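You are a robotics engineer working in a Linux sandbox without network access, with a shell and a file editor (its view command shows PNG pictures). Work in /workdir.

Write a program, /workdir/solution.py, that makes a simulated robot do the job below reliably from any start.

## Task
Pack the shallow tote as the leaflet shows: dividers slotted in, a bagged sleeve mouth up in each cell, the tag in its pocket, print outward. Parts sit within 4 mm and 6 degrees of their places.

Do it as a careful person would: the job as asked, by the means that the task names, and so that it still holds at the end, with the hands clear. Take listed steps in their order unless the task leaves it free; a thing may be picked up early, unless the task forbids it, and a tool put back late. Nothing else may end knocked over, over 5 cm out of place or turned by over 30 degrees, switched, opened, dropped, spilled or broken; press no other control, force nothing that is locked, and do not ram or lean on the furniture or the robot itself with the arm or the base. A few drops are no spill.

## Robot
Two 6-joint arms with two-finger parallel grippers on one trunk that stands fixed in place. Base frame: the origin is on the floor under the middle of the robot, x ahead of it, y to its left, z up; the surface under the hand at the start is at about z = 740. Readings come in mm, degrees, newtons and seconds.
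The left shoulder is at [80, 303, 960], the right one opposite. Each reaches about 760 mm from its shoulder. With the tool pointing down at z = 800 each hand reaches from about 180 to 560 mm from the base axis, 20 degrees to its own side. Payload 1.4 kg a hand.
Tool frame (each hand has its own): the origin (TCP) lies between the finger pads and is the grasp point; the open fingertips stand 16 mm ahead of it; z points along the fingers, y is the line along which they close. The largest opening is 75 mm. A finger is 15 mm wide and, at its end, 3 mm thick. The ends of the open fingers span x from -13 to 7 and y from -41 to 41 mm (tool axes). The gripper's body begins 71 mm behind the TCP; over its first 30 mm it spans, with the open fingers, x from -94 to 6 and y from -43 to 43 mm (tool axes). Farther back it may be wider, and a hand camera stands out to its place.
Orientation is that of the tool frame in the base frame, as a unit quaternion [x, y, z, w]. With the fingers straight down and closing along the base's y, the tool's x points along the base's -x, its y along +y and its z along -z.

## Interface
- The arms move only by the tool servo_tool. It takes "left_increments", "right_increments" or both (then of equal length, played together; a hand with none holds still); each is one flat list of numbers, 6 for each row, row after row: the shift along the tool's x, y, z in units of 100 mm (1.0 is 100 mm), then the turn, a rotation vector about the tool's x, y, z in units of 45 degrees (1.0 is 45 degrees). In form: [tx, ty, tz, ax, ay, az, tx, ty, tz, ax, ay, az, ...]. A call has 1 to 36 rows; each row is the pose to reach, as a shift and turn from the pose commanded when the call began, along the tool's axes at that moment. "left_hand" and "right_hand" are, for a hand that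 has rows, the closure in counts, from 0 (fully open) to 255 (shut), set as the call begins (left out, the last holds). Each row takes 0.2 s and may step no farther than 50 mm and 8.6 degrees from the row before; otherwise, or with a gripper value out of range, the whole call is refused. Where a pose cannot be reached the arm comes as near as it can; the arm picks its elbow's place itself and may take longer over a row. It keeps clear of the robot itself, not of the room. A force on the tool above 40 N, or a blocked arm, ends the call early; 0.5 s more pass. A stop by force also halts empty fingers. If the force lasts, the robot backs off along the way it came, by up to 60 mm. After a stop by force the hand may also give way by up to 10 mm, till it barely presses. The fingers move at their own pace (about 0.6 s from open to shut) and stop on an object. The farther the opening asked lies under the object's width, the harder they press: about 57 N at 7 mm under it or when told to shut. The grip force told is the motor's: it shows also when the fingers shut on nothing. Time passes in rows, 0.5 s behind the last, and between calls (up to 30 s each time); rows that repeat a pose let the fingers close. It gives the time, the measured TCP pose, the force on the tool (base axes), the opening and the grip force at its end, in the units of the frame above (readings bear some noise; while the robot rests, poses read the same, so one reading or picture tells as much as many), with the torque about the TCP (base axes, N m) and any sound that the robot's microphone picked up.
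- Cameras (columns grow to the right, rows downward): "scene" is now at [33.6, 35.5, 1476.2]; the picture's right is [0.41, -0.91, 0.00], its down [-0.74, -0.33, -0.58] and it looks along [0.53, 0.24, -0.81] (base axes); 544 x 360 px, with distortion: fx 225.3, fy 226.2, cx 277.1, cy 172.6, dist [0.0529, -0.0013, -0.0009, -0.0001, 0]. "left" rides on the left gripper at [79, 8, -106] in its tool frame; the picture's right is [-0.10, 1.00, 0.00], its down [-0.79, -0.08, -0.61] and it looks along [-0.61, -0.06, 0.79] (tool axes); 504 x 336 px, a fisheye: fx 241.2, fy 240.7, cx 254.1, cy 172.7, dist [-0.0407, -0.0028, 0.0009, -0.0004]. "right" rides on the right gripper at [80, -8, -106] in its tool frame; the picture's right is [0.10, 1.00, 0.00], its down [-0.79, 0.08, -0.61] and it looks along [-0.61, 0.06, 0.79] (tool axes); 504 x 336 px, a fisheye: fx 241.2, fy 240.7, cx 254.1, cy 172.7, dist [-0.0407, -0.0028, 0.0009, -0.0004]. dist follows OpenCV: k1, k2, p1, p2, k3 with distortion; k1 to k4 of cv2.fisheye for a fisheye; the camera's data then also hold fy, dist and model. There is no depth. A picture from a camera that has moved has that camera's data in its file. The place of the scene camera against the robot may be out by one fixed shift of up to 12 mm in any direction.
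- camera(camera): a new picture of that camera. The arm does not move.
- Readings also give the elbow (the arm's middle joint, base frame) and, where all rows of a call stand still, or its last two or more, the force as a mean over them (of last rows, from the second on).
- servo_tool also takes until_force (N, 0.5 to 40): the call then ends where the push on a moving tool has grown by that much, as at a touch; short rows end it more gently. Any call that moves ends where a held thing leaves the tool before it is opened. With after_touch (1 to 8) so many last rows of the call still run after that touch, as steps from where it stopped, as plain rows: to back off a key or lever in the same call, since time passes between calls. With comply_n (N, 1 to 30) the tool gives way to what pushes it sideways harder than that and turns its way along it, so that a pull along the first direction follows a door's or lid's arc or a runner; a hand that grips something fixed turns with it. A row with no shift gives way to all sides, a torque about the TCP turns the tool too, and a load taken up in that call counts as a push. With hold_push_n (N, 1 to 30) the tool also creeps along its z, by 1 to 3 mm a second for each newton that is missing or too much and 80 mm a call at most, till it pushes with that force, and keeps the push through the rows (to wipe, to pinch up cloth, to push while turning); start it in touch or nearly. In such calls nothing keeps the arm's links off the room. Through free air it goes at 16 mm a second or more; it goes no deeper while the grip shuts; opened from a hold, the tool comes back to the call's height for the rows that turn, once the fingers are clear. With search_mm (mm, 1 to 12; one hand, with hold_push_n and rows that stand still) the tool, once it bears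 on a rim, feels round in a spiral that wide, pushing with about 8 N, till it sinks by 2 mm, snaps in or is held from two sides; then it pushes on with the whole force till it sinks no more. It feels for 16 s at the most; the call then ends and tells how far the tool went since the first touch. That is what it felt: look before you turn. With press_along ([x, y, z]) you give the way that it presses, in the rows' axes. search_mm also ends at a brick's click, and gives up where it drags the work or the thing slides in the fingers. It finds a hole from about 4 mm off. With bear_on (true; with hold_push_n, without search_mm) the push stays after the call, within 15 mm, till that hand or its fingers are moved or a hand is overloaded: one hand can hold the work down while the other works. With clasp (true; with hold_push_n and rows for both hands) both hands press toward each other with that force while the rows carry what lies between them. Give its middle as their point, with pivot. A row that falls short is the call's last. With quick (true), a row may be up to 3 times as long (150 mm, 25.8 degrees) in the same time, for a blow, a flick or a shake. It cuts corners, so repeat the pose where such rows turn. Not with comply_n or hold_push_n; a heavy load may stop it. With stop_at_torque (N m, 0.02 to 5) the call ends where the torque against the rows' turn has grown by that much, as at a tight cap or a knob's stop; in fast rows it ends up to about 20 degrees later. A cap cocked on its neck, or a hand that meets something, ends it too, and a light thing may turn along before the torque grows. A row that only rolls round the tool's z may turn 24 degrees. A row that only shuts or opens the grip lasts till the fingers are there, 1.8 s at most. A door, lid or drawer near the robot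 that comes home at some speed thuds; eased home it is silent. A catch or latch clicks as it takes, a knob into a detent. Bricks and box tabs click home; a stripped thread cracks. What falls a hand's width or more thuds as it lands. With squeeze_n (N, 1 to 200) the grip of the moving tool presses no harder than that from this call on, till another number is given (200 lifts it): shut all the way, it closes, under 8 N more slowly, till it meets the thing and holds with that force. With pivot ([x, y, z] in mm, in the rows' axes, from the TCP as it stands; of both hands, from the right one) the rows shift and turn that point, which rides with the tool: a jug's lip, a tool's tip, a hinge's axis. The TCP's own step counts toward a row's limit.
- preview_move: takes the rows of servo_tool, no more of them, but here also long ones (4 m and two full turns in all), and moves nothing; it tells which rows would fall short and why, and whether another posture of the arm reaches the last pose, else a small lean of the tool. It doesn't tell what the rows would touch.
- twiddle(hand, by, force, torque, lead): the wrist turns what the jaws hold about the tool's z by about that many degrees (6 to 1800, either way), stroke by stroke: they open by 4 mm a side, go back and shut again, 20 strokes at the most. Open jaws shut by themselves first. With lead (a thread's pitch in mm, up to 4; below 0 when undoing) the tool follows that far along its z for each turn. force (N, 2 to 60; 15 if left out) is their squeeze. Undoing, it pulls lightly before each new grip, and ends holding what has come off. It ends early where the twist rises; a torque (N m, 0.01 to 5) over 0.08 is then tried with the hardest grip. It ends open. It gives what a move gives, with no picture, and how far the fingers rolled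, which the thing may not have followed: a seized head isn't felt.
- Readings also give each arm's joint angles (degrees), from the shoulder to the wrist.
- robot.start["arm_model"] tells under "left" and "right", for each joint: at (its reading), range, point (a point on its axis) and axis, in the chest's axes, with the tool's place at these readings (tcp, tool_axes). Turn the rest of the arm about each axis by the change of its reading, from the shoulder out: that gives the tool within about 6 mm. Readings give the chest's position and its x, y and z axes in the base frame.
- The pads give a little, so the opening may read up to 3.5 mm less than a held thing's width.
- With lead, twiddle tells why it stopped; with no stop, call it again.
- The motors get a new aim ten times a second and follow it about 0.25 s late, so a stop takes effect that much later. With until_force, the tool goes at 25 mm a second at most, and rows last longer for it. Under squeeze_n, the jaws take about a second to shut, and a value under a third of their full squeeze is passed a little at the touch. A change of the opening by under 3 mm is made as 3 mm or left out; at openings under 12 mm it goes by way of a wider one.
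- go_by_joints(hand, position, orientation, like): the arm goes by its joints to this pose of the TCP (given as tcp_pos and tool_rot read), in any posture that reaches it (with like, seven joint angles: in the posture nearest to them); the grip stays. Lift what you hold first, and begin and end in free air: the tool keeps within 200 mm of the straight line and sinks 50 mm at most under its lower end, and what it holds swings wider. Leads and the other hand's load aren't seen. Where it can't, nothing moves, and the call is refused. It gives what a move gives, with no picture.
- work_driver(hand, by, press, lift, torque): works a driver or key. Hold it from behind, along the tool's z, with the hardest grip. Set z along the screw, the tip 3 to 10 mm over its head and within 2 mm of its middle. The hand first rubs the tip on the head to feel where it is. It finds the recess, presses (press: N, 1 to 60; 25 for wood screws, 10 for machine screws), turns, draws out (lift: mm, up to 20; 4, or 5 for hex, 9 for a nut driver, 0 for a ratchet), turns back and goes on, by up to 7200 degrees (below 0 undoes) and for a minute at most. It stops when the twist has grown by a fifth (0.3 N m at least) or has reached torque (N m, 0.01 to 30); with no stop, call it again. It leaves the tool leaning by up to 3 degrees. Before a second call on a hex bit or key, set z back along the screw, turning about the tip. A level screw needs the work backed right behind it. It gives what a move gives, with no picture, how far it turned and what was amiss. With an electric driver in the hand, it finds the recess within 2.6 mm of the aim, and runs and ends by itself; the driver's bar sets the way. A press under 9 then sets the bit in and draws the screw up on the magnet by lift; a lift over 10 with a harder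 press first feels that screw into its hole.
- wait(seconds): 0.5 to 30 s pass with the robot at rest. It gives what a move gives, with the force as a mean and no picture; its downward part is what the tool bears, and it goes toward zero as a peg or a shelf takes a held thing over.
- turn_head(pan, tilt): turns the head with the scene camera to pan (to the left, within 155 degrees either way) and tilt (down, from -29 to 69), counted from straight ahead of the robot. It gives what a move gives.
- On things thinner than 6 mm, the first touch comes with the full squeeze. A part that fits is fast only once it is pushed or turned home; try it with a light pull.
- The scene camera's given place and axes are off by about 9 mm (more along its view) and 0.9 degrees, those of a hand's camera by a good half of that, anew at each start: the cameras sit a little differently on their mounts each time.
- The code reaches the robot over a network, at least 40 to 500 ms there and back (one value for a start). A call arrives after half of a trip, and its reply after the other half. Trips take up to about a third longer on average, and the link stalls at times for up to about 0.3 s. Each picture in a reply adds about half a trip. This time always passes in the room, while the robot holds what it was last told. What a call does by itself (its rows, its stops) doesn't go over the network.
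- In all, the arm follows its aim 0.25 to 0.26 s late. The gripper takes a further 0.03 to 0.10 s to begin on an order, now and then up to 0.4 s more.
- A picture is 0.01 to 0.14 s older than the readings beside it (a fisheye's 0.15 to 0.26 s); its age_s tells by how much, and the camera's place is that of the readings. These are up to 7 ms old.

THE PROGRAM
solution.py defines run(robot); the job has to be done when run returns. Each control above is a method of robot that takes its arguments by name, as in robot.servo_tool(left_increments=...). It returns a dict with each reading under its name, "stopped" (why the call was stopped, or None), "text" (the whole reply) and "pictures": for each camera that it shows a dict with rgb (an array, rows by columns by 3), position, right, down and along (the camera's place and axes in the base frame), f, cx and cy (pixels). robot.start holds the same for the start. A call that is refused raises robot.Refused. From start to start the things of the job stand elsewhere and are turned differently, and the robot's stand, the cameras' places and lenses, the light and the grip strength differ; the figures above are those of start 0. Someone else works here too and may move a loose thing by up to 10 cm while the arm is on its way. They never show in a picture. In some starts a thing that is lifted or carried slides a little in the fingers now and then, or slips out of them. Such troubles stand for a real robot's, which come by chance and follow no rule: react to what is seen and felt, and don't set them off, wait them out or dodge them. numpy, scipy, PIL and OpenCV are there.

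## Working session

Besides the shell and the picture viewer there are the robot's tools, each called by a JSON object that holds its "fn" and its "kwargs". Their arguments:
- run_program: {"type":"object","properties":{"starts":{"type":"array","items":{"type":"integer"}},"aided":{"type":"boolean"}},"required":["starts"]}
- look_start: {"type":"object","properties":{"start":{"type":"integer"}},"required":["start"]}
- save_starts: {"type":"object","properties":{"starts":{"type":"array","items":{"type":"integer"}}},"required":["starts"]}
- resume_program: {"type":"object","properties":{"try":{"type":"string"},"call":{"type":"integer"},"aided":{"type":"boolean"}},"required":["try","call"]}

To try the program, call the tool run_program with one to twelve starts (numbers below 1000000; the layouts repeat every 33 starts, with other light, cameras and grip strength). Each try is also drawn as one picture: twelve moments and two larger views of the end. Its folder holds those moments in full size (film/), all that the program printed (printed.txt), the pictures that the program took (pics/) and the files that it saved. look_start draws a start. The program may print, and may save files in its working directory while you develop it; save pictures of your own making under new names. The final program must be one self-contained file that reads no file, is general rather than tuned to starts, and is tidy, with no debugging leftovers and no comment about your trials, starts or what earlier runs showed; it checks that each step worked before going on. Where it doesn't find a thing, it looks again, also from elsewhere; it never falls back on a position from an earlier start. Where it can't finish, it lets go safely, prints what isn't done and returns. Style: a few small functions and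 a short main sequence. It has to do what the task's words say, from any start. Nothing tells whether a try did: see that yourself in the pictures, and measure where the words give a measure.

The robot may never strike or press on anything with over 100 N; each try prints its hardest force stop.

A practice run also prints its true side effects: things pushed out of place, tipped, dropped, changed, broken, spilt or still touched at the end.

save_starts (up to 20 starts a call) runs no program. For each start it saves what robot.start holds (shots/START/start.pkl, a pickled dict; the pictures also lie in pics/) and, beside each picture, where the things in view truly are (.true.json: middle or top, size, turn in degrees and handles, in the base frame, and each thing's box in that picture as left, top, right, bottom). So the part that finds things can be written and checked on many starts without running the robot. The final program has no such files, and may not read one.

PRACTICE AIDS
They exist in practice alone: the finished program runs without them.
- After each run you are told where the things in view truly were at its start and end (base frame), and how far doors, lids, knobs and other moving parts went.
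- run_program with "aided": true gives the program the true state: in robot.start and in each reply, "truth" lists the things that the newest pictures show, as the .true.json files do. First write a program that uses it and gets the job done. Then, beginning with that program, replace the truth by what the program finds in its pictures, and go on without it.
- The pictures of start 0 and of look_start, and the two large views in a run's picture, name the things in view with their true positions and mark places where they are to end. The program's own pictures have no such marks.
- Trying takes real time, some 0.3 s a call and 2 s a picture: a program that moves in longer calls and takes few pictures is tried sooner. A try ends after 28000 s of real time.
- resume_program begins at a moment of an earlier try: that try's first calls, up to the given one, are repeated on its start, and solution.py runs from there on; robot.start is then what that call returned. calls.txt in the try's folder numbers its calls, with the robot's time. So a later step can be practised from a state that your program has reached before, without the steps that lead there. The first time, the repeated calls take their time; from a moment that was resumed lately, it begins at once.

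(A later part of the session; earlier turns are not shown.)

```bash
cd /workdir; cat src/e_find.py src/f_bench.py src/g_survey.py
```

```text
# ---------------------------------------------------------------- finding things afresh

MAP_X, MAP_Y, MAP_STEP = np.arange(130., 830., 2.), np.arange(-640., 800., 2.), 2.
MAP = grid(MAP_X, MAP_Y).reshape(len(MAP_X), len(MAP_Y), 2)


def top_view(shot, camera, clear, height):
    """The picture and its clear part, redrawn on a level map at this height over the table."""
    points = np.concatenate([MAP, np.full(MAP.shape[:2] + (1,), TABLE + height)], -1)
    pixels = shot.project(apply(inv(camera), points))
    return sample(shot.rgb, pixels), sample(clear, pixels) > .99


def blob_places(mask, length, width):
    """(x, y, yaw) of the blobs in a map, the one most like a given rectangle first."""
    mask = cv2.morphologyEx(mask.astype(np.uint8), cv2.MORPH_CLOSE, np.ones((5, 5), np.uint8))
    blobs = []
    for contour in cv2.findContours(mask, cv2.RETR_EXTERNAL, cv2.CHAIN_APPROX_SIMPLE)[0]:
        corners = cv2.boxPoints(cv2.minAreaRect(contour))[:, ::-1] * MAP_STEP + MAP[0, 0]
        short, long = sorted(np.diff(corners[:3], axis=0), key=norm)
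        misfit = abs(norm(long) - length) + abs(norm(short) - width)
        if misfit < length / 2:
            blobs.append((misfit, [*corners.mean(0), angle_of(*long)]))
    return [np.array(place) for _, place in sorted(blobs)]


def tote_guesses(shot, camera):
    rgb, clear = top_view(shot, camera, shot.clear, .75 * RIM)
    return blob_places(clear & (is_blue(rgb) > 0), 315., 215.)[:2]


def relief(image):
    """How far a map stands out from its wider surroundings."""
    return blur(image, 1.) - cv2.medianBlur(np.clip(image + .5, 0, 255).astype(np.uint8), 45)


def stand_guesses(shot, camera):
    """Where the stand may be, going by the yellow divider in it."""
    rgb, clear = top_view(shot, camera, shot.clear, 42.)
    places = blob_places(clear & (yellowness(rgb) > 20.) & (relief(yellowness(rgb)) > 12.), LONG.size[X], 20.)[:3]
    return [np.r_[(on_table(place + [0, 0, flip]) @ inv(LONG.clip))[:2, 3], place[2] + flip] for place in places for flip in (0, 180)]


def table_front(shot, camera, nearest):
    """x of the table's edge: the first long line on the robot's side of the nearest thing."""
    tones = blur(np.log(top_view(shot, camera, shot.clear, 0.)[0] + 20.), 1.)
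    steps = norm(np.gradient(tones, axis=0), axis=-1)
    columns = np.flatnonzero(abs(MAP_Y - 50.) < 400.)
    rows = np.arange(len(MAP_X))[:, None, None] + np.linspace(-.06, .06, 13)[:, None] * MAP_Y[columns] / MAP_STEP
    line = np.percentile(steps[np.clip(rows.round().astype(int), 0, len(MAP_X) - 1), columns], 30, axis=-1).max(1)
    strong = (line > max(.012, 4 * np.median(line))) & (MAP_X < nearest + 5.)
    if not strong.any():
        return nearest
    return MAP_X[(line * (abs(MAP_X - MAP_X[strong].max() + 8.) < 12.)).argmax()]


def leaflet_front(shot, camera, clear, tote):
    """The least x of the long edges behind the tote at which something pale begins, or 0."""
    rgb, clear = top_view(shot, camera, clear, 0.)
    tones = np.log(rgb + 20.)
    steps = (np.roll(tones, -4, 0) - np.roll(tones, 4, 0)).min(-1)
    edges = (steps > .15) & np.roll(clear, -4, 0) & np.roll(clear, 4, 0) & (MAP[..., X] > tote[X]) & (abs(MAP[..., Y] - tote[Y]) < 350.)
    boxes = cv2.connectedComponentsWithStats(edges.astype(np.uint8))[2][1:]
    return min([MAP_X[row] for _, row, width, _, _ in boxes if width * MAP_STEP > 120.], default=0.)


def sleeve_spots(shot, camera, clear, tote):
    """(x, y, strength) of the small pale spots on the table that the tote stands on, the strongest first."""
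    rgb, clear = top_view(shot, camera, clear, SLEEVE_HEIGHT / 2)
    tones = np.log(rgb + 20.)
    table = np.median(tones[clear & (is_blue(rgb) == 0) & (abs(norm(MAP - tote[:2], axis=-1) - 200.) < 40.)], 0)
    grey = np.ptp(blur(tones, 2.) - table, axis=-1) < .2
    pale = blur(np.clip(relief(100. * tones.mean(-1) - 300.), 0., 20.) * (clear & grey), 6.)
    (xx, xy), (_, yy) = (np.gradient(part) for part in np.gradient(pale))
    roundness = -36. * ((xx + yy) / 2 + np.hypot((xx - yy) / 2, xy))
    ring = turn(Z, np.arange(0., 360., 10.))[:, :2, 0] * 44. / MAP_STEP
    spots = []
    for cell in np.argwhere((pale == cv2.dilate(pale, np.ones((21, 21), np.uint8))) & (pale > 5.)):
        around = sample(tones, (cell + ring)[:, ::-1]) - table
        level = around.mean(1)
        plain = (np.ptp(around, axis=1) < .12) & (abs(level - np.median(level)) < .15) & (abs(level - .1) < .5)
        spots.append([*MAP[tuple(cell)], plain.mean() * np.sqrt(pale[tuple(cell)] * max(roundness[tuple(cell)], 0.))])
    spots = np.array(spots).reshape(-1, 3)
    return spots[np.argsort(-spots[:, 2])]


def pocket_evidence(shot, pose):
    """How much the blue just outside the tote's outline speaks for a pocket on its -y side rather than its +y side."""
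    eye, evidence = inv(pose)[:3, 3], 0.
    for side in (-1, 1):
        points = grid(np.arange(-36., 37., 3.), [105. * side], np.arange(8., 51., 3.))
        rays = points + (eye - points) * np.linspace(-.4, .6, 200)[:, None, None]
        walls = TOTE_FOOT + 1.5 + (TOTE_HALF - TOTE_FOOT) * rays[..., Z:] / RIM
        behind = ((abs(rays[..., :2]) < walls).all(-1) & (abs(rays[..., Z] - RIM / 2) < RIM / 2 + 1.)).any(0)
        pixels = shot.project(apply(pose, points))
        seen = ~behind & (sample(shot.clear, pixels) > .99)
        evidence -= side * (seen * (sample(is_blue(shot.rgb).astype(np.float32), pixels) / 100. - .3)).sum()
    return evidence


# ---------------------------------------------------------------- room to move

Block = namedtuple('Block', 'pose half rounding')
ARM_RADII = np.array([65., 60., 60., 60., 70., 40., 50.])


def block(pose, low, high, rounding=0.):
    low, high = np.array(low, float), np.array(high, float)
    return Block(pose @ shift(*(low + high) / 2), (high - low) / 2, rounding)


def part_block(part, pose):
    x, y, height = part.size * [.5, .5, 1.]
    return block(pose, [-x, -y, -height], [x, y, 0.], y)


def tote_blocks(tote, steps):
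    """The tote's walls and pocket, and the parts of these steps in their seats."""
    corners = ([TOTE_INSIDE[X], -TOTE_FOOT[Y], 0.], [-TOTE_FOOT[X], TOTE_INSIDE[Y], 0.])
    walls = [block(tote @ turn(Z, flip), corner, [*TOTE_FOOT, RIM]) for flip in (0., 180.) for corner in corners]
    return walls + [block(tote, [-45., -109., 0.], [45., -97., 51.])] + [part_block(part, tote @ seat) for part, seat in steps]


def gripper_balls(opening):
    """Centres and radii of balls that fill the fingers, the gripper's body and its camera."""
    z = np.array([14.5, 8., 1., -6., -14., -23., -33., -44., -55.])
    radius = np.interp(-z, [-14., 2., 14., 30., 55.], [1.2, 2.6, 3.7, 7., 12.])
    back = np.interp(-z, [-13., 5., 20., 70.], [-4.7, -19.9, -29.3, -65.])
    fingers = [np.c_[x, side * (opening / 2 + radius), z, radius] for x in np.linspace(7. - radius, back + radius, 4) for side in (1, -1)]
    body = grid([-72., -44., -16.], [-22., 22.], [-92.], [22.])
    return np.vstack(fingers + [body, [[35., 0., -118., 18.], [79., -10., -110., 20.], [79., 10., -110., 20.]]])


def clearance(tools, opening, blocks):
    """The gripper's distance from the nearest block, for each tool pose."""
    balls = gripper_balls(opening)
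    nearest = np.full(tools.shape[:-2], np.inf)
    for pose, half, rounding in blocks:
        beyond = abs(apply(inv(pose) @ tools, balls[:, :3])) - half + [rounding, rounding, 0.]
        level = norm(np.maximum(beyond[..., :2], 0.), axis=-1) + np.minimum(beyond[..., :2].max(-1), 0.) - rounding
        gap = np.hypot(np.maximum(level, 0.), np.maximum(beyond[..., Z], 0.)) + np.minimum(np.maximum(level, beyond[..., Z]), 0.)
        nearest = np.minimum(nearest, (gap - balls[:, 3]).min(-1))
    return nearest


def hidden(blocks, eye, points):
    """Which of the points a block hides from the eye."""
    poses, halves = inv(np.array([b.pose for b in blocks])), np.array([b.half for b in blocks])[:, None] - .6
    start, end = apply(poses, [eye]), apply(poses, points)
    crossings = np.array([(side * halves - start) / (end - start + 1e-9) for side in (-1, 1)])
    enter, leave = crossings.min(0).max(-1), crossings.max(0).min(-1)
    return ((enter < leave) & (enter < 1.) & (leave > 0.)).any(0)


def arm_balls(hand, tool):
    """Centres of the balls that cover an arm, from the elbow to the fingers."""
    _, elbow, wrist, flange, _ = arm_frames(hand, inverse(hand, tool)[0])
    links = np.stack([elbow, (elbow + wrist) / 2, wrist, flange], -3)[..., :3, 3]
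    return np.concatenate([links, apply(tool, [[-40., 0., -95.], [70., 0., -115.], [-10., 0., -25.]])], -2)


def arms_gap(hand, tools, other_tools):
    own, other = arm_balls(hand, tools), arm_balls(OTHER[hand], other_tools)
    return (norm(own[..., None, :] - other[..., None, :, :], axis=-1) - ARM_RADII[:, None] - ARM_RADII).min((-1, -2))


def arm_hulls(hand, tool, opening):
    """Point sets whose hulls cover an arm in another camera's picture."""
    cubes = [centre + box_points([-45.] * 3, [45.] * 3) for centre in arm_balls(hand, tool)[:4]]
    gripper = gripper_hulls(opening) + [box_points([-70., -35., -170.], [100., 35., -95.])]
    return [np.vstack(cubes[:3]), np.vstack(cubes[2:])] + [apply(tool, points) for points in gripper]


# ---------------------------------------------------------------- the robot at its table

SLIDE = np.array([1.5, .1, 1.5, .1, 1., .1])


class Bench:
    """The robot, what it knows of the table before it, and how far the job has come."""

    def __init__(self, robot):
        self.robot, self.belief = robot, Belief(robot.start)
        self.arms = {hand: Arm(robot, self.belief, hand) for hand in HANDS}
        self.todo, self.placed = list(STEPS), []
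        self.in_stand = [LONG, *CROSSES, TAG]
        self.loose, self.missed = [], []        # poses of the sleeves on the table; spots that held none
        self.stray = None                       # pose in the tote of the next part, if it lies there out of its seat
        self.tracked = self.holder = None       # the part last seen, and the hand that holds it
        self.front = self.back = None           # between which x the tote may stand
        self.busy = False                       # a part has been taken and not yet seen in its new place

    @property
    def tote(self):
        return self.belief.pose('tote')

    @property
    def part(self):
        return self.belief.pose('part')

    @property
    def grasp(self):
        """The holding tool's pose in the frame of what it holds."""
        return inv(self.part) @ self.arms[self.holder].tool

    def sleeves_hand(self):
        """The hand on whose side the sleeves lie, across the tote from the stand."""
        return 'left' if self.belief['stand'][Y] < self.belief['tote'][Y] else 'right'

    def stand_blocks(self, without=None):
        stand = self.belief.pose('stand')
        return [block(stand, [*-STAND_HALF, 0.], [*STAND_HALF, STAND_TOP])] + [
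            part_block(part, stand @ part.clip) for part in self.in_stand if part is not without]

    def blocks(self, without=None):
        sleeves = [part_block(SLEEVE, pose) for pose in self.loose if pose is not without]
        return tote_blocks(self.tote, self.placed) + self.stand_blocks(without) + sleeves

    def look(self, camera):
        """A new picture, with the robot's own arms masked."""
        reply = self.robot.camera(camera=camera)
        shot, hulls = Shot(camera, reply['pictures'][camera]), []
        for hand, arm in self.arms.items():
            arm.read(reply)
            own = [apply(arm.tool, points) for points in gripper_hulls(arm.opening)]
            hulls += own if hand == camera else arm_hulls(hand, arm.tool, arm.opening)
        shot.clear = shot.without([apply(inv(self.belief.camera(shot)), points) for points in hulls])
        return shot

    def track(self, part, anchor, pose, sigma):
        self.tracked = part
        self.belief.track(anchor, pose, sigma)

    def model(self, name):
        """Those edges of a thing that nothing hides."""
        whole = {'tote': TOTE_MODEL, 'stand': stand_model(self.in_stand), 'part': self.tracked and self.tracked.model}[name]
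        pose, blocks = self.belief.pose(name), self.blocks() + [block(np.eye(4), DECK_LOW, DECK_HIGH)]
        if self.holder and name != 'part':
            blocks.append(part_block(self.tracked, self.part))

        def edges(eye):
            rows = whole.edges(eye)
            return rows[~hidden(blocks, apply(pose, eye), apply(pose, rows[:, :3]))]

        return whole._replace(edges=edges)

    def see(self, shot, name):
        """Finds a thing about where it was. A hand's camera also allows for a shift of it, or for play in the arm."""
        if name != 'part':
            doubts = [(name, [8., 8., 3.]), ((shot.camera, 'play'), [.6] * 6)]
        else:
            doubts = [(name, 5. * SLIDE if self.holder else [10., 10., 1., 1., 1., 0.])]
        observe = partial(self.belief.observe, shot, name, self.model(name))
        return (observe() or shot.camera in HANDS and observe(doubts=doubts)
                or name == 'part' and observe(least_even_share=0.))

    def find(self, name, shots):
        """Sees the tote or the stand in one of these pictures at least."""
        self.belief.loosen(name, [.3, .3, .1])
        if not any([self.see(shot, name) for shot in shots]):
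            raise Trouble(f'the {name} is not where it was')

    def travel(self, hand, goal):
        """Goes to a pose over the things on the table, sending the other arm away if it is in the way."""
        arm, other = self.arms[hand], self.arms[OTHER[hand]]
        height = TRAVEL_HEIGHT + (30. if self.holder == hand and self.tracked is TAG else 0.)
        poses = route(hand, arm.tool, goal, height)
        if arms_gap(hand, poses, other.tool).min() < 15. and self.holder != other.hand:
            other.rest()
        arm.follow(poses)

    def close_on(self, hand, part, pose, grasp):
        """Grips the part that stands at this pose, and follows it from then on."""
        arm = self.arms[hand]
        arm.grip(part.name, part.size[Y])
        off_centre = untwist(grasp @ inv(arm.tool) @ pose) * [1, 0, 1, 0, 1, 0]
        self.track(part, hand, inv(grasp) @ twist(off_centre), [2., .3, 2., .4, 1., .3])
        self.holder, self.stray, self.busy = hand, None, True

    def carry(self, poses, step=SLOW, free=True):
        """Takes the held part through these poses in the tote's frame."""
        self.arms[self.holder].move(self.tote @ np.array(poses) @ self.grasp, step, free)

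    def release(self, rise):
        arm, self.holder = self.arms[self.holder], None
        self.belief.track(None, self.part, [1.] * 6)
        arm.set_opening(loose_grip(self.tracked))
        arm.rise(rise)


# ---------------------------------------------------------------- looking round

HEAD_POSES = ((8., 56.), (24., 52.), (-10., 52.))


def calibrate(bench):
    """Finds how each hand's camera sits, from the fingers in its picture."""
    for hand, arm in bench.arms.items():
        bench.belief.observe(Shot(hand, bench.robot.start['pictures'][hand]), hand, finger_model(arm.opening), .3)


def look_across(bench, hand, pose, keep_clear_of=()):
    """Takes a hand's camera to where it sees a frame's origin from near by and about along its y. Tells if it could."""
    heading, angle, distance = grid(np.arange(0., 360., 10.), [30., 40., 50.], [300., 360., 420., 480.]).T
    sight = downward(heading, angle)[:, :3, Z]
    eyes = pose[:3, 3] - distance[:, None] * sight
    tools = shift(*eyes.T) @ downward(heading, angle - 18.) @ shift(*-bench.belief.mount[hand][:3, 3])
    others = np.array([bench.arms[OTHER[hand]].tool, *keep_clear_of])
    usable = (room(hand, tools) > 15.) & (norm(eyes[:, :2], axis=1) > 200.) & (eyes[:, X] > 100.)
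    usable &= arms_gap(hand, tools[:, None], others).min(1) > 25.
    for index in np.argsort(-(abs(sight @ pose[:3, Y]) + .2) / distance):
        if usable[index] and arms_gap(hand, route(hand, bench.arms[hand].tool, tools[index]), others[0]).min() > 15.:
            bench.travel(hand, tools[index])
            return True
    return False


def best_guess(bench, shot, name, model, guesses, sigma=(12., 12., 3.)):
    """Takes the guess at a thing's place from which the most of its outline is found. Tells if it held."""
    def trial(guess):
        belief = copy.deepcopy(bench.belief)
        belief.reset(name, guess, sigma)
        return belief

    def found(guess):
        fit = trial(guess).fit(shot, name, model)
        return fit.found * fit.even_share

    best = trial(max(guesses, key=found)) if len(guesses) else None
    if best and best.observe(shot, name, model, .4, .4):
        bench.belief.mean, bench.belief.cov = best.mean, best.cov
        return True
    return False


def find_tote(bench, shot):
    """Finds the tote afresh. Of its two turns, the one nearer to its last is taken."""
    guesses = tote_guesses(shot, bench.belief.camera(shot))
    flips = [180. * (abs(wrap(guess[2] - bench.belief['tote'][2])) > 90.) for guess in guesses]
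    return best_guess(bench, shot, 'tote', TOTE_MODEL, [guess + [0., 0., flip] for guess, flip in zip(guesses, flips)])


def find_stand(bench, shot):
    """Finds the stand by the yellow divider or, once that is out, round its last place."""
    search = partial(best_guess, bench, shot, 'stand', stand_model(bench.in_stand))
    if any(part is LONG for part in bench.in_stand):
        return search(stand_guesses(shot, bench.belief.camera(shot)))
    steps, last = np.arange(-105., 106., 30.), bench.belief['stand']
    return search([last]) or search(last + grid(steps, steps, [-10., 0., 10.])) or not bench.in_stand


def find_pocket(bench, overview):
    """Turns the tote's frame so that the pocket is toward -y, looking along the long walls until that is plain."""
    evidence = pocket_evidence(overview, bench.belief.relative(overview, 'tote')[0])
    views = [(hand, bench.tote @ shift(0., y, 25.) @ turn(Z, 90.)) for hand in HANDS for y in (-120., 120.)]
    for hand, wall in sorted(views, key=lambda view: norm(view[1][:3, 3] - arm_base(view[0]))):
        if look_across(bench, hand, wall):
            shot = bench.look(hand)
            if bench.see(shot, 'tote'):
                evidence += pocket_evidence(shot, bench.belief.relative(shot, 'tote')[0])
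                if abs(evidence) > 80.:
                    break
    if evidence < 0:
        bench.belief.mean[bench.belief.index['tote']] += [0., 0., 180.]


def open_table(bench, shot):
    """The clear part of a picture, less the tote and the stand."""
    stand = apply(bench.belief.pose('stand'), box_points([*-STAND_HALF - 5., 0.], [*STAND_HALF + 5., 48.]))
    tote = apply(bench.tote, box_points([*-TOTE_HALF, 0.], [*TOTE_HALF, RIM]))
    return shot.without([apply(inv(bench.belief.camera(shot)), points) for points in (stand, tote)])


def outline(half, count=2):
    """Points round a level rectangle."""
    steps = np.linspace(-1., 1., count)
    return np.vstack([grid(steps, [-1., 1.], [0.]), grid([-1., 1.], steps, [0.])]) * [*half, 0.]


def find_bounds(bench, shot):
    """Finds between which x the tote may stand."""
    camera, tote = bench.belief.camera(shot), apply(bench.tote, outline(TOTE_HALF))[:, X]
    bench.front = table_front(shot, camera, min(*tote, *apply(bench.belief.pose('stand'), outline(STAND_HALF))[:, X]))
    bench.back = max(*tote, leaflet_front(shot, camera, open_table(bench, shot), bench.belief['tote']) - 25.)


def find_sleeves(bench, shot):
    """Lists the likeliest spots of the sleeves that are still on the table."""
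    spots = [spot for spot in sleeve_spots(shot, bench.belief.camera(shot), open_table(bench, shot), bench.belief['tote'])
             if spot[X] > bench.front and min(norm(spot[:2] - arm_base(hand)[:2]) for hand in HANDS) < 710.]
    spots.sort(key=lambda spot: -spot[2] / (1. + sum(norm(spot[:2] - missed) < 25. for missed in bench.missed)))
    off_table = bench.tracked is SLEEVE and (bench.holder is not None or bench.stray is not None)
    bench.loose = [upright_sleeve(spot) for spot in spots[:sum(step.part is SLEEVE for step in bench.todo) - off_table]]


def find_stray(bench, hand):
    """Looks whether the part that has gone from a hand stands in the tote."""
    part, lost = bench.tracked, bench.part
    if gap_to(bench.tote, TOTE_HALF, lost[None, :3, 3])[0] < 60. and look_across(bench, hand, shift(*lost[:2, 3], TABLE + 30.)):
        shot = bench.look(hand)
        bench.find('tote', [shot])
        seats = [step.seat @ shift(y=y) for step in bench.todo if step.part is part for y in (-12., 0., 12.)[::1 if part is SLEEVE else -1]]
        bench.track(part, 'tote', np.eye(4), [1.] * 6)
        if best_guess(bench, shot, 'part', part.model, untwist(np.array(seats)), [6., 6., 2., 2., 2., .5]):
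            bench.stray = inv(bench.tote) @ bench.part


def survey(bench):
    """Finds the things on the table with the head's camera, turning it if they are not found."""
    for hand in HANDS:
        bench.travel(hand, rest_pose(hand))
    for pan, tilt in HEAD_POSES:
        bench.robot.turn_head(pan=pan, tilt=tilt)
        shot = bench.look('scene')
        if find_tote(bench, shot) and find_stand(bench, shot):
            if bench.front is None:
                find_pocket(bench, shot)
                find_bounds(bench, shot)
            return find_sleeves(bench, shot)
    raise Trouble('the tote and the stand were not both found')
```

```bash
cd /workdir; cat src/h_plan.py src/i_job.py
```

```text
# ---------------------------------------------------------------- choosing how to take and to place a part

Way = namedtuple('Way', 'hand grasp seat merit')
Pick = namedtuple('Pick', 'hand grasp opening sleeve pose merit')
ENOUGH_ROOM, AMPLE_ROOM = 12., 24.
FLAT_OPENING, WALL_OPENING, SLEEVE_OPENINGS = 24., 32., (70., 63., 57.)
YAWS = np.arange(0., 360., 15.)


def loose_grip(part):
    """An opening that just frees a part."""
    return part.size[Y] + 10.


def room_over(hand, tools, height=70.):
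    """The room to reach a pose and to rise from it."""
    return np.minimum(room(hand, tools), room(hand, shift(z=height) @ tools))


def flat_source(bench, part):
    """The thing in which a flat part waits, and its pose there."""
    return ('stand', part.clip) if bench.stray is None or part is not bench.todo[0].part else ('tote', bench.stray)


def ways(bench, ahead=0):
    """The ways to do a coming step that keep the gripper clear of things, wherever the tote may stand."""
    part, seat = bench.todo[ahead]
    holding = bench.holder and ahead == 0
    seats, options = seat @ turn(Z, part.turns), np.array([bench.grasp]) if holding else part.grasps
    gaps = clearance(seats[:, None] @ options, loose_grip(part), tote_blocks(np.eye(4), bench.placed + bench.todo[:ahead]))
    found = []
    for hand in [bench.holder] if holding else HANDS:
        usable, merits = gaps > min(1.5, gaps.max() - 1.), 5. * np.minimum(gaps, 8.)
        if part is not SLEEVE and not holding:
            source, pose = flat_source(bench, part)
            picks = bench.belief.pose(source) @ pose @ options
            reach = room_over(hand, picks, 45.)
            usable &= (reach > ENOUGH_ROOM) & (clearance(picks, FLAT_OPENING, bench.stand_blocks(part)) > 2.)
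            merits += np.minimum(reach, 40.)
        found += [Way(hand, options[j], seats[i], merits[i, j]) for i, j in np.argwhere(usable)]
    return found


def ranked_ways(bench):
    """The ways to do the next step with the tote where it is, the best first."""
    rated = [(room_over(way.hand, bench.tote @ way.seat @ way.grasp), way) for way in ways(bench)]
    rated.sort(key=lambda pair: -min(pair[0], 50.) - pair[1].merit)
    usable = [way for reach, way in rated if reach > (0. if bench.holder else ENOUGH_ROOM)]
    if not usable:
        raise Trouble(f"the {bench.todo[0].part.name}'s seat is out of reach")
    return usable


def sleeve_pick(bench, hand, grasp, sleeve):
    """How best to reach a sleeve with this grasp, or None."""
    poses = sleeve @ turn(Z, YAWS)
    reach = room_over(hand, poses @ grasp, 60.)
    poses, reach = poses[reach > ENOUGH_ROOM], reach[reach > ENOUGH_ROOM]
    for opening in SLEEVE_OPENINGS if len(poses) else ():
        gap = clearance(poses @ grasp, opening, bench.blocks(without=sleeve))
        roll = abs(inverse(hand, poses @ grasp)[0][:, -1])
        merit = np.where(gap > 2.5, np.minimum(reach, 40.) + 3. * np.minimum(gap, 15.) - .1 * roll + opening - 70., -np.inf)
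        if merit.max() > -np.inf:
            return Pick(hand, grasp, opening, sleeve, poses[merit.argmax()], merit.max())


def next_sleeves(bench):
    """The sleeve that is astray in the tote, or else those on the table, the farthest from the sleeves' hand first."""
    base = arm_base(bench.sleeves_hand())
    return [bench.tote @ bench.stray] if bench.stray is not None else sorted(bench.loose, key=lambda pose: -norm(pose[:3, 3] - base))


def direct_pick(bench):
    """A pick that ends in the next cell, or None."""
    options = list({(way.hand, way.grasp.tobytes()): way for way in ranked_ways(bench)}.values())
    for least_merit in (55., -np.inf):
        for sleeve in next_sleeves(bench):
            picks = [sleeve_pick(bench, way.hand, way.grasp, sleeve) for way in options]
            picks = [pick for pick in picks if pick and pick.merit > least_merit]
            if picks:
                return max(picks, key=lambda pick: pick.merit)


def table_picks(bench, sleeve):
    """The ways to take a sleeve that is only to be set down elsewhere on the table, the best first."""
    picks = [sleeve_pick(bench, hand, grasp, sleeve) for hand in HANDS for grasp in TABLE_GRASPS]
    return sorted(filter(None, picks), key=lambda pick: -pick.merit + 60. * pick.grasp[Z, Z])


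def parking_place(bench, pick, totes):
    """How to set a picked sleeve down within easy reach, clear of the tote in all these poses; or None."""
    spots = grid(np.arange(bench.front + 55., bench.back - 20., 15.), np.arange(-300., 620., 15.))
    easy = abs(norm(spots - arm_base(bench.sleeves_hand())[:2], axis=1) - 380.) < 120.
    others = np.array([pose[:2, 3] for pose in bench.loose if pose is not pick.sleeve] + [[0., 0.]])
    free = np.minimum(norm(spots[:, None] - others, axis=-1).min(1) - 30., np.minimum(
        gap_to(totes, TOTE_HALF, spots).min(0), gap_to(bench.belief.pose('stand'), STAND_HALF, spots)))
    merit = 8. * np.minimum(free, 80.) - norm(spots - pick.pose[:2, 3], axis=1)
    for index in np.argsort(-merit):
        place = easy[index] and free[index] > 55. and sleeve_pick(bench, pick.hand, pick.grasp, upright_sleeve(spots[index]))
        if place:
            return place


# ---------------------------------------------------------------- choosing where to drag the tote

Drag = namedtuple('Drag', 'hand grip totes')
WALL_GRIPS = np.vstack([shift(x, y, 52.) @ turn(Z, 90. * (abs(x) > 140.)) @ grasps([0.], 0., (0., 12., 24.)) for x, y in np.vstack([
    grid([-104., 104.], [-94., 94.]), grid([-34.5, 34.5], [94.]), grid([-144., 144.], [-44., 44.])])])


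def gap_to(poses, half, spots):
    """Level distances of spots from a rectangle in each of these poses."""
    beyond = abs(apply(inv(poses), np.c_[spots[:, :2], np.zeros(len(spots))])[..., :2]) - half
    return norm(np.maximum(beyond, 0.), axis=-1) + np.minimum(beyond.max(-1), 0.)


def standing_room(bench, totes, overhang=0.):
    """How far the tote is from the table's edge, the things at the back and the stand."""
    xs = apply(totes, outline(TOTE_HALF))[..., X]
    stand = gap_to(totes, TOTE_HALF, apply(bench.belief.pose('stand'), outline(STAND_HALF, 12))).min(-1)
    return np.minimum(np.minimum(xs.min(-1) - bench.front + overhang, bench.back + 8. - xs.max(-1)), stand - 22.)


def in_reach(bench, ahead, totes, margin):
    """Whether a coming step can be done with the tote in each of these poses."""
    choosing_sleeve = bench.todo[ahead].part is SLEEVE and not (bench.holder and ahead == 0)
    reached = np.zeros(len(totes), bool)
    for way in ways(bench, ahead):
        if not choosing_sleeve or way.hand == bench.sleeves_hand():
            reached[~reached] = room_over(way.hand, totes[~reached] @ (way.seat @ way.grasp)) > margin
    return reached


def sleeves_in_the_way(bench, totes):
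    """For each path of the tote, which of the loose sleeves it comes too near."""
    spots = np.array(bench.loose).reshape(-1, 4, 4)[:, :2, 3]
    needed = np.minimum(gap_to(bench.tote, TOTE_HALF, spots) - 2., SLEEVE_RADIUS + 22.)
    return gap_to(totes, TOTE_HALF, spots).min(-2) < needed


def best_drag(bench, totes):
    """The hand and the grip on a wall that take the tote farthest along a path."""
    free_hands = [hand for hand in HANDS if hand != bench.holder]
    tools = totes[:, None] @ WALL_GRIPS
    gap = np.minimum(clearance(tools[0], WALL_OPENING, bench.blocks()), clearance(tools, WALL_OPENING, bench.stand_blocks()).min(0))
    reach = np.minimum.accumulate([room_over(hand, tools, 50.) for hand in free_hands], axis=1) * (gap > 2.5)
    length = (reach > ENOUGH_ROOM).sum(1)
    hand, grip = np.unravel_index((100. * length + np.clip(reach[:, -1], 0., 40.) + np.minimum(gap, 10.)).argmax(), length.shape)
    return Drag(free_hands[hand], WALL_GRIPS[grip], totes[:length[hand, grip]])


def plan_drag(bench):
    """A drag toward the place where the most of the next steps can be done for the least work."""
    changes = grid(np.arange(-210., 211., 15.), np.arange(-240., 241., 15.), np.arange(-97.5, 98., 7.5))
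    changes = changes[standing_room(bench, on_table(bench.belief['tote'] + changes)) > 0.]
    worth, alive = np.zeros(len(changes)), np.ones(len(changes), bool)
    for ahead in range(len(bench.todo)):
        alive[alive] = in_reach(bench, ahead, on_table(bench.belief['tote'] + changes[alive]), AMPLE_ROOM)
        worth += 60. * alive
    changes, worth = changes[worth > 0], (worth + 200. * alive)[worth > 0]
    paths = on_table(bench.belief['tote'] + changes[:, None] * np.linspace(0., 1., 17)[:, None])
    clear = standing_room(bench, paths, 25.).min(1) > min(standing_room(bench, bench.tote, 25.) - 2., 0.)
    effort = [120. if table_picks(bench, sleeve) and not bench.holder else 1e4 for sleeve in bench.loose]
    worth -= norm(changes[:, :2], axis=1) + 2.5 * abs(changes[:, 2]) + sleeves_in_the_way(bench, paths) @ np.array(effort)
    ranked = [index for index in np.argsort(-worth) if clear[index] and worth[index] > -5e3]
    for index in ranked[:60]:
        drag = best_drag(bench, paths[index])
        if len(drag.totes) > 5:
            return drag
    raise Trouble('the tote cannot be brought within reach')


# ---------------------------------------------------------------- watching a part

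def watch(bench, cameras):
    """Sees the tote and then the part, with each of these cameras. Tells if the part was seen."""
    shots = [bench.look(camera) for camera in cameras]
    bench.find('tote', shots)
    if bench.holder:
        bench.belief.loosen('part', SLIDE)
    return any([bench.see(shot, 'part') for shot in shots[::-1]])


def misplacement(bench, pose):
    """How far the two ends of the part lie from where they would in this pose in the tote, along its axes."""
    ends = np.outer([-.5, .5], [0. if bench.tracked is SLEEVE else bench.tracked.size[X], 0., 0.])
    return abs(apply(inv(bench.tote @ pose) @ bench.part, ends) - ends).max(0)


def settle(bench, pose, tolerance):
    """Corrects the held part's place until the hand's own camera sees it at this pose in the tote."""
    for _ in range(4):
        if bench.tracked is SLEEVE:
            watch(bench, [bench.holder])
        else:
            bench.find('tote', [bench.look(bench.holder)])
        if (misplacement(bench, pose) < tolerance).all():
            break
        bench.carry([pose])


def check_seated(bench, seat, cameras):
    """Makes sure that the part that was let go sits in its seat."""
    part = bench.tracked
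    bench.track(part, 'tote', seat, [3., 3., .5, .2, .2, .01] if part is SLEEVE else [1.5, 1., 2., 1., 1., .5])
    if not watch(bench, cameras):
        raise Trouble(f'the {part.name} is not seen in its seat')
    bench.busy, miss = False, misplacement(bench, seat)
    if norm(miss) > 2.8 if part is SLEEVE else (miss > [6., 3.5, 4.]).any():
        bench.stray = inv(bench.tote) @ bench.part
        raise Trouble(f'the {part.name} is not in the middle of its seat')


# ---------------------------------------------------------------- the dividers and the tag

def take_flat(bench, hand, part, grasp):
    arm, (source, pose) = bench.arms[hand], flat_source(bench, part)
    arm.set_opening(FLAT_OPENING)
    bench.travel(hand, shift(z=45.) @ bench.belief.pose(source) @ pose @ grasp)
    bench.find(source, [bench.look(hand)])
    standing = bench.belief.pose(source) @ pose
    arm.move([shift(z=28.) @ standing @ grasp])
    arm.reach(standing @ grasp, 2.5)
    bench.close_on(hand, part, standing, grasp)
    bench.in_stand = [other for other in bench.in_stand if other is not part]
    arm.rise(40.)


def slot_in(bench, seat):
    """Sets one end of the divider against its wall, lowers the other end and slides the divider home."""
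    length, _, height = bench.tracked.size
    end = np.sign(bench.grasp[X, 3])
    corner = shift(end * length / 2, 0., -height)

    def entering(along, above_floor, rise):
        return seat @ corner @ shift(end * along, 0., above_floor) @ turn(Y, end * np.degrees(rise / length)) @ inv(corner)

    above_rim, below_rim = RIM - FLOOR + 5., RIM - FLOOR - 5.
    bench.carry([entering(-6., above_rim, 16.)])
    settle(bench, entering(-6., above_rim, 16.), [2.5, 2., 3.])
    bench.carry([entering(-6., below_rim, 16.), entering(4., below_rim, 16.), entering(4., below_rim, 0.)], 4., free=False)
    settle(bench, entering(0., below_rim, 0.), [10., 1.6, 10.])
    bench.carry([entering(1., below_rim - 12., 0.), entering(0., -4., 0.)], 5., free=False)


def slide_into_pocket(bench, seat):
    """Sets the tag's foot against the tote's rim and slides it down the wall."""
    bench.carry([shift(0., -6., RIM - 5.) @ seat])
    settle(bench, shift(0., -6., RIM - 5.) @ seat, [1.5, 2., 3.])
    bench.carry([shift(0., -6., RIM - 14.) @ seat, shift(0., 2.5, RIM - 14.) @ seat, shift(0., 2., RIM - 26.) @ seat], 4., free=False)
    bench.carry([shift(z=-4.) @ seat], 5., free=False)


def insert_flat(bench, seat):
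    """Puts the held divider or tag in its seat, with the other cameras looking on, and lets go of it there."""
    hand, part, over_seat = bench.holder, bench.tracked, shift(z=RIM + 16.) @ seat
    bench.travel(hand, bench.tote @ over_seat @ bench.grasp)
    bench.find('tote', [bench.look(hand)])
    helped = look_across(bench, OTHER[hand], bench.tote @ shift(z=15.) @ seat, [bench.tote @ seat @ bench.grasp])
    cameras = [hand, 'scene'] + [OTHER[hand]] * helped
    for _ in range(3):
        watch(bench, cameras)
        (slide_into_pocket if part is TAG else slot_in)(bench, seat)
        watch(bench, cameras)
        if (misplacement(bench, seat) < [8., 4.5, 8.]).all():
            bench.release(55.)
            return check_seated(bench, seat, cameras[::2] if helped else cameras)
        bench.carry([shift(z=30.) @ inv(bench.tote) @ bench.part, over_seat], free=False)
    raise Trouble(f'the {part.name} does not go into its seat')


def place_flat(bench):
    if not bench.holder:
        way = ranked_ways(bench)[0]
        take_flat(bench, way.hand, bench.todo[0].part, way.grasp)
    insert_flat(bench, ranked_ways(bench)[0].seat)


# ---------------------------------------------------------------- the sleeves

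def take_sleeve(bench, pick):
    arm, standing = bench.arms[pick.hand], pick.pose
    arm.set_opening(pick.opening)
    bench.travel(pick.hand, shift(z=60.) @ standing @ pick.grasp)
    bench.loose = [pose for pose in bench.loose if pose is not pick.sleeve]
    bench.track(SLEEVE, None, standing, [8., 8., 1.5, .5, .5, .01])
    for height, tolerance in ((22., 5.), (0., 2.5)):
        if not bench.see(bench.look(pick.hand), 'part'):
            bench.missed.append(standing[:2, 3])
            bench.busy, bench.stray = bench.stray is not None, None
            raise Trouble('a sleeve is not where it was')
        standing = shift(*(bench.part - standing)[:3, 3]) @ standing
        arm.reach(shift(z=height) @ standing @ pick.grasp, tolerance)
    bench.close_on(pick.hand, SLEEVE, standing, pick.grasp)


def park_sleeve(bench, sleeves, totes):
    """Moves one of these sleeves to a free place within easy reach."""
    for sleeve in sleeves:
        for pick in table_picks(bench, sleeve):
            place = parking_place(bench, pick, totes)
            if place:
                take_sleeve(bench, pick)
                return set_down(bench, place)
    raise Trouble('no sleeve can be moved to a better place')


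def set_down(bench, place):
    hand, standing = bench.holder, place.pose @ bench.grasp
    bench.travel(hand, shift(z=30.) @ standing)
    bench.arms[hand].move([shift(z=4.) @ standing, shift(z=-3.) @ standing], free=False)
    bench.release(45.)
    bench.loose.append(place.sleeve)
    bench.busy = False


def set_in_cell(bench, seat):
    """Lets go of the held sleeve just over the middle of its cell's floor, since a touch there would push it aside."""
    hand = bench.holder
    bench.travel(hand, bench.tote @ shift(z=RIM + 8.) @ seat @ bench.grasp)
    watch(bench, [hand])
    bench.carry([shift(z=RIM - 8.) @ seat, shift(z=3.) @ seat])
    settle(bench, shift(z=1.5) @ seat, [1.1, 1.1, 2.])
    bench.release(55.)
    check_seated(bench, seat, [hand])


def place_sleeve(bench):
    for _ in range(2):
        if not bench.holder:
            pick = direct_pick(bench)
            take_sleeve(bench, pick) if pick else park_sleeve(bench, next_sleeves(bench), bench.tote[None])
    if not bench.holder:
        raise Trouble('no sleeve is within reach')
    set_in_cell(bench, ranked_ways(bench)[0].seat)


# ---------------------------------------------------------------- the tote

def drag_tote(bench, drag):
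    arm = bench.arms[drag.hand]
    arm.set_opening(WALL_OPENING)
    bench.travel(drag.hand, shift(z=50.) @ bench.tote @ drag.grip)
    bench.find('tote', [bench.look(drag.hand)])
    arm.move([shift(z=30.) @ bench.tote @ drag.grip])
    arm.reach(bench.tote @ drag.grip, 3.5)
    arm.grip("tote's rim", 12.)
    try:
        arm.follow(drag.totes[1:] @ drag.grip, free=False)
    finally:
        tote = arm.tool @ inv(drag.grip)
        bench.belief.reset('tote', [*tote[:2, 3], angle_of(*tote[:2, X])], [4., 4., 2.])
        arm.set_opening(WALL_OPENING)
    arm.rise(50.)
    bench.find('tote', [bench.look(drag.hand)])


def bring_within_reach(bench):
    """Drags the tote, after clearing its way, until the next step can be done."""
    for count in range(10):
        if in_reach(bench, 0, bench.tote[None], ENOUGH_ROOM)[0]:
            return
        if count == 0 and bench.placed:
            survey(bench)
        drag = plan_drag(bench)
        in_the_way = [sleeve for sleeve, hit in zip(bench.loose, sleeves_in_the_way(bench, drag.totes)) if hit]
        if in_the_way:
            park_sleeve(bench, in_the_way, drag.totes)
        else:
            drag_tote(bench, drag)
    raise Trouble('the tote cannot be brought within reach')


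# ---------------------------------------------------------------- the job

def recover(bench):
    """Looks for a part that has gone missing, and at the whole table afresh."""
    if bench.holder and not bench.arms[bench.holder].gripping:
        bench.belief.track(None, bench.part, [1.] * 6)
        bench.holder = None
    if bench.busy and not bench.holder:
        hand = min(HANDS, key=lambda hand: norm((bench.arms[hand].tool - bench.part)[:3, 3]))
        bench.busy = False
        find_stray(bench, hand)
    survey(bench)


def do_step(bench):
    """Does the next step, starting over from what is seen whenever something goes wrong."""
    for attempt in range(8):
        try:
            if attempt or not bench.placed:
                recover(bench)
            bring_within_reach(bench)
            (place_sleeve if bench.todo[0].part is SLEEVE else place_flat)(bench)
            return bench.placed.append(bench.todo.pop(0))
        except Trouble as trouble:
            reason = trouble
    raise reason


def run(robot):
    bench = Bench(robot)
    calibrate(bench)
    try:
        while bench.todo:
            do_step(bench)
    except Trouble as trouble:
        print(f'Not done: {trouble}.')
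    for arm in bench.arms.values():
        arm.rest()
```

```bash
cd /workdir; cat dev/log.py dev/ed.py dev/fits.py dev/simplan.py dev/truth.py dev/data.py dev/mont.py
```

```text
import pickle as _pk, time as _tm, sys as _sys
np.set_printoptions(precision=2, suppress=True, linewidth=220, formatter=dict(float=lambda v: '%g' % (round(v, 2) + 0.)))
_logf = open('log.txt', 'w')
_N = dict(shot=0, fit=0, calls=0, t0=_tm.time(), clock=0.)
def log(*a):
    print('[%d t%.0f]' % (_N['calls'], _N['clock']), *a, file=_logf, flush=True)
class _Proxy:
    def __init__(s, robot): s._r = robot; s.start = robot.start; s.Refused = robot.Refused; s.truth = robot.start.get('truth')
    def __getattr__(s, name):
        f = getattr(s._r, name)
        def call(**k):
            _N['calls'] += 1
            r = f(**k)
            _N['clock'] = r.get('clock', _N['clock'])
            if name == 'camera':
                _N['shot'] += 1; _N['last'] = r.get('truth')
                r['pictures'][k['camera']]['n'] = _N['calls']
                _pk.dump((k['camera'], r['pictures'][k['camera']], r.get('truth')), open('shot%03d.pkl' % _N['calls'], 'wb'))
            elif r.get('stopped') or 'hear' in r.get('text', '').lower() or 'sound' in r.get('text', '').lower():
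                log('REPLY', name, r.get('stopped'), '|', r['text'][:30].replace('\n', ' '), {k: v for k, v in r.items() if 'sound' in k or 'hear' in k})
            return r
        return call
_fit_edges = fit_edges
def fit_edges(shot, model, pose, prior):
    fit = _fit_edges(shot, model, pose, prior)
    _N['lastfit'] = (fit, pose, prior, model)
    return fit
_observe = Belief.observe
def _obs(self, shot, name, model, *a, **k):
    ok = _observe(self, shot, name, model, *a, **k)
    fit, pose, prior, model = _N['lastfit']
    n = shot.picture.get('n', 0); _N['fit'] += 1
    extra = self[name].round(1) if name in ('tote', 'stand') else ''
    b = _N.get('bench')
    if name == 'part' and b and b.todo:
        rel = inv(self.pose('tote')) @ self.pose('part'); part, seat = b.todo[0]
        seats = seat @ turn(Z, part.turns); e = untwist(inv(seats) @ rel); e = e[abs(e[:, 5]).argmin()]
        extra = 'seat %s' % e.round(1) if norm(e[:2]) < 40 else 'at %s' % self.pose('part')[:3, 3].round(1)
    tr = _N.get('last') or []
    if name == 'part' and b and tr:
        P = self.pose('part') @ shift(z=-b.tracked.size[Z] / 2); c = P[:3, 3]
        t = min(tr, key=lambda t: norm(t['centre'] - c) + 1e3 * (b.tracked.name.split()[0] not in t['name']))
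        to = [q for q in tr if 'blue tote' in q['name']]
        d = c - t['centre']
        if to and not isinstance(extra, str): pass
        if to and extra.startswith('seat'):
            d = d - ((self.pose('tote') @ shift(0, -4, 30))[:3, 3] - to[0]['centre']); d = P[:3, :3].T @ d
        extra += ' err %s tilt %s/%.0f' % (d.round(0), t['tilt'], np.degrees(np.arccos(min(1, P[2, 2]))))
    log('f%d' % _N['fit'], shot.camera[0], name, 'ok' if ok else 'FAIL', fit.found, '%.2f/%.2f' % (fit.share, fit.even_share), fit.offset.round(1), 'm%.1f' % np.sqrt(fit.offset @ inv(prior) @ fit.offset), extra)
    final = pose @ twist(fit.offset)
    _pk.dump(dict(n=n, name=name, ok=ok, pose=pose, prior=prior, fit=tuple(fit), edges=model.edges(inv(final)[:3, 3]), clear=np.packbits(shot.clear > .5), camera=self.camera(shot),
                  joints=dict(self.joints), mean=self.mean.copy(), feature=model.feature.__name__, tote=self.pose('tote'), done=len(b.placed) if b else 0, held=bool(b and b.holder)), open('fit%03d.pkl' % _N['fit'], 'wb'))
    return ok
Belief.observe = _obs
_binit = Bench.__init__
def _bi(self, robot):
    _binit(self, robot); _N['bench'] = self
Bench.__init__ = _bi
def _traced(name):
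    f = globals()[name]
    def g(*a, **k):
        log('==', name, 'step', len(_N['bench'].placed))
        try: return f(*a, **k)
        except Trouble as t:
            log('!!', name, t)
            if not getattr(t, 'told', 0): t.told = 1; print('t%.0f' % _N['clock'], 'step', len(_N['bench'].placed), name, t)
            raise
    globals()[name] = g
for _n in 'take_flat insert_flat slot_in slide_into_pocket take_sleeve set_in_cell drag_tote recover set_down plan_drag find_stray survey check_seated'.split():
    if _n in globals(): _traced(_n)
_follow = Arm.follow
def _fol(self, poses, free=True):
    try:
        _follow(self, poses, free)
    finally:
        e = self.tool[:3, 3] - poses[-1][:3, 3]
        log('mv', self.hand[0], len(poses), poses[-1][:3, 3].round(0), 'miss', e.round(1), untwist(inv(poses[-1]) @ self.tool)[3:].round(1), 'room %.0f' % room(self.hand, np.array(poses)).min(), 'w', self.opening, '' if free else 'c')
Arm.follow = _fol
_grip = Arm.set_opening
def _gr(self, *a, **k):
    r = _grip(self, *a, **k); log('grip', self.hand, float(a[0]), self.opening); return r
Arm.set_opening = _gr
def _score(robot):
    if robot.truth is None: return
    tr = robot.camera(camera='scene')['truth']; g = lambda n: [t for t in tr if n in t['name']]
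    to = g('blue tote')
    if not to: return
    T = on_table([*to[0]['centre'][:2], to[0]['yaw']]) @ shift(0, 4.); out = []
    for part, seat in STEPS:
        c = (T @ seat @ shift(z=-part.size[Z] / 2)); ts = g(part.name)
        t = min(ts, key=lambda t: norm(t['centre'] - c[:3, 3])) if ts else None
        out.append('%.1f%s' % (norm(t['centre'] - c[:3, 3]), '/%d' % t['tilt'] if t['tilt'] else '') if t else '?')
    print('errors', ' '.join(out))
_pe = pocket_evidence
def pocket_evidence(shot, pose):
    e = _pe(shot, pose); log('pocket', shot.camera, round(float(e))); return e
if 'run' in globals():
    _run = run
    def run(robot):
        try:
            _p = _Proxy(robot); _run(_p); _score(_p)
        finally:
            print('calls', _N['calls'], 'shots', _N['shot'], 'clock', _N['clock'], 'real %.0f' % (_tm.time() - _N['t0']))
def sub(f,*pairs):
    p=f if f.startswith('/') else '/workdir/src/'+f; s=open(p).read()
    for a,b in zip(pairs[::2],pairs[1::2]):
        assert a in s,(f,a); s=s.replace(a,b)
    open(p,'w').write(s)
def between(f,a,b,new):
    p=f if f.startswith('/') else '/workdir/src/'+f; s=open(p).read(); i=s.index(a); j=s.index(b,i+1) if b else len(s)
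    open(p,'w').write(s[:i]+new+s[j:])
"""usage: fits.py run cols scale[:crop] fit numbers... -> /tmp/a.png (fits on the same picture are joined with +)"""
import sys,pickle,glob; sys.path.insert(0,'/workdir/dev')
import sol,cv2,numpy as np
from sol import *
from mont import mont
def load(run,k):
    f=pickle.load(open(f'{run}/fit{k:03d}.pkl','rb'))
    if f['n']: cam,pic,tr=pickle.load(open(f"{run}/shot{f['n']:03d}.pkl",'rb'))
    else:
        import json; cam=f['name']; pic=json.load(open(f'{run}/pics/000_{cam}.json')); pic['rgb']=cv2.imread(f'{run}/pics/000_{cam}.png')[...,::-1]; tr=None
    sh=Shot(cam,pic); sh.clear=np.unpackbits(f['clear'])[:sh.clear.size].reshape(sh.clear.shape).astype(np.float32)
    return f,sh,tr
def draw(run,ks,scale,crop=0):
    im=None
    for k in ks:
        f,sh,_=load(run,k)
        if im is None: im=cv2.resize((sh.rgb[...,::-1]*(.7+.3*sh.clear[...,None])).astype(np.uint8),None,fx=scale,fy=scale,interpolation=cv2.INTER_CUBIC)
        px=(sh.project(apply(f['pose']@twist(f['fit'][0]),f['edges'][:,:3]))+.5)*scale-.5
        for u,v in px:
            if 0<=u<im.shape[1]-1 and 0<=v<im.shape[0]-1: cv2.circle(im,(int(round(u)),int(round(v))),1 if scale>=2 else 0,(0,0,255) if f['ok'] else (255,0,255),-1)
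    if crop:
        u,v=np.clip(np.median(px,0),0,im.shape[1::-1]).astype(int); im=cv2.copyMakeBorder(im,crop,crop,crop,crop,0)[v:v+2*crop,u:u+2*crop].copy()
    return im
def find(run): return run if '/' in run else glob.glob(f'/workdir/runs/*{run}')[-1]
if __name__=='__main__':
    run=find(sys.argv[1]); sc,*crop=sys.argv[3].split(':')
    mont([draw(run,[int(k) for k in a.split('+')],float(sc),int(crop[0]) if crop else 0) for a in sys.argv[4:]],int(sys.argv[2]),'/tmp/a.png',1,sys.argv[4:])
"""Offline walk through the planner. usage: simplan.py first last [perturb seed]"""
import sys,time; sys.path.insert(0,'/workdir/dev')
import sol; from sol import *
import truth; from data import L
np.set_printoptions(precision=0,suppress=True,linewidth=200)
import pickle; BACKS=pickle.load(open("/workdir/dev/backs.pkl","rb"))
class R: pass
def make(s,rng=None):
    r=R(); r.start=truth.start(s); b=Bench(r); l=L[s]
    b.belief.reset('tote',l['tote'],[1,1,1]); b.belief.reset('stand',l['stand'],[1,1,1]); b.loose=[upright_sleeve(p) for p in l['sleeves']]
    c=apply(b.tote,outline(TOTE_HALF))[:,0]; near=min(c.min(),apply(b.belief.pose('stand'),outline(STAND_HALF))[:,0].min(),min(p[0,3] for p in b.loose)-24)
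    b.front=max([f for f in (140,185,232,280,330) if f<near+4]); b.back=max(c.max(),BACKS[s]-25)
    if rng is not None:
        for _ in range(200):
            t=np.array(l['tote'])+rng.uniform(-1,1,3)*[70,70,12]; T=on_table(t)
            if standing_room(b,T)>-12 and gap_to(T,TOTE_HALF,np.array(b.loose)[:,:2,3]).min()>30: b.belief.reset('tote',t,[1,1,1]); break
    return b
def park(b,spot,totes):
    for pick in table_picks(b,spot):
        place=parking_place(b,pick,totes)
        if place:
            b.loose=[p for p in b.loose if p is not spot]+[place.sleeve]; return f'P{pick.hand[0]}{np.degrees(np.arccos(-pick.grasp[0,0])):.0f}'
    raise Trouble('no parking')
def walk(b,rng):
    out=[]
    while b.todo:
        for k in range(12):
            if in_reach(b,0,b.tote[None],ENOUGH_ROOM)[0]: break
            d=plan_drag(b); hit=sleeves_in_the_way(b,d.totes)
            if hit.any(): out.append(park(b,b.loose[hit.argmax()],d.totes))
            else:
                e=d.totes[-1]; t=np.r_[e[:2,3],angle_of(*e[:2,0])]; old=b.belief['tote']; b.belief.reset('tote',t+rng.normal(size=3)*[3,3,1.5],[1,1,1])
                out.append(f'D{d.hand[0]}{len(d.totes)}({t[0]-old[0]:.0f},{t[1]-old[1]:.0f},{wrap(t[2]-old[2]):.0f})')
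        else: raise Trouble('drag loop '+' '.join(out))
        if b.todo[0].part is SLEEVE:
            p=direct_pick(b)
            if not p:
                out.append('R'+park(b,next_sleeves(b)[0],b.tote[None])); p=direct_pick(b)
                if not p: raise Trouble('no pick '+' '.join(out))
            b.loose=[q for q in b.loose if q is not p.sleeve]; out.append('s' if p.hand=='left' else 'S')
        else: out.append('f' if ranked_ways(b)[0].hand=='right' else 'F')
        st=b.todo.pop(0); b.placed.append(st); b.in_stand=[p for p in b.in_stand if p is not st.part]
    return ' '.join(out)
if __name__=='__main__':
    for s in range(int(sys.argv[1]),int(sys.argv[2])):
        rng=np.random.default_rng(s+100*int((sys.argv[3:] or [0])[0])); t0=time.time(); b=make(s,rng if sys.argv[3:] else None)
        try: o=walk(b,rng)
        except Trouble as t: o=f'FAIL at {len(b.placed)}: {t} tote {b.belief["tote"]} loose {[p[:2,3].round().tolist() for p in b.loose]}'
        print(s,o,'%.0fs'%(time.time()-t0),flush=True)
import json,pickle,numpy as np
def things(s):
    th={}
    for c in ['scene','left','right']:
        for t in json.load(open(f'/workdir/shots/{s}/pics/000_{c}.true.json'))['things']: th[(t['name'],tuple(t['centre']))]=t
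    return list(th.values())
def named(th,n): return [t for t in th if n in t['name']]
def start(s): return pickle.load(open(f'/workdir/shots/{s}/start.pkl','rb'))
import pickle,glob,re,numpy as np
L=pickle.load(open('/workdir/dev/layouts.pkl','rb'))
def shots(run): return [pickle.load(open(f,'rb')) for f in sorted(glob.glob(run+'/shot*.pkl'))]
def number(run): return int(re.findall(r'start(\d+)',run)[0])
SURVEYS=sorted(glob.glob('/workdir/runs/00[78]_start*'))
import sys,cv2,numpy as np,os
def mont(ims,cols,out,scale=1.,labels=None):
    ims=[cv2.resize(i,None,fx=scale,fy=scale,interpolation=cv2.INTER_CUBIC if scale>=1 else cv2.INTER_AREA) for i in ims]
    h=max(i.shape[0] for i in ims); w=max(i.shape[1] for i in ims)
    rows=(len(ims)+cols-1)//cols
    M=np.zeros((rows*h,cols*w,3),np.uint8)
    for k,i in enumerate(ims):
        if labels: cv2.putText(i,str(labels[k]),(3,14),0,.5,(0,255,255),1)
        M[k//cols*h:k//cols*h+i.shape[0],k%cols*w:k%cols*w+i.shape[1]]=i
    cv2.imwrite(out,M)
if __name__=='__main__':
    cols=int(sys.argv[1]); sc=float(sys.argv[2]); fs=sys.argv[3:]
    mont([cv2.imread(f) for f in fs],cols,'/tmp/a.png',sc,[os.path.basename(f) for f in fs])
```

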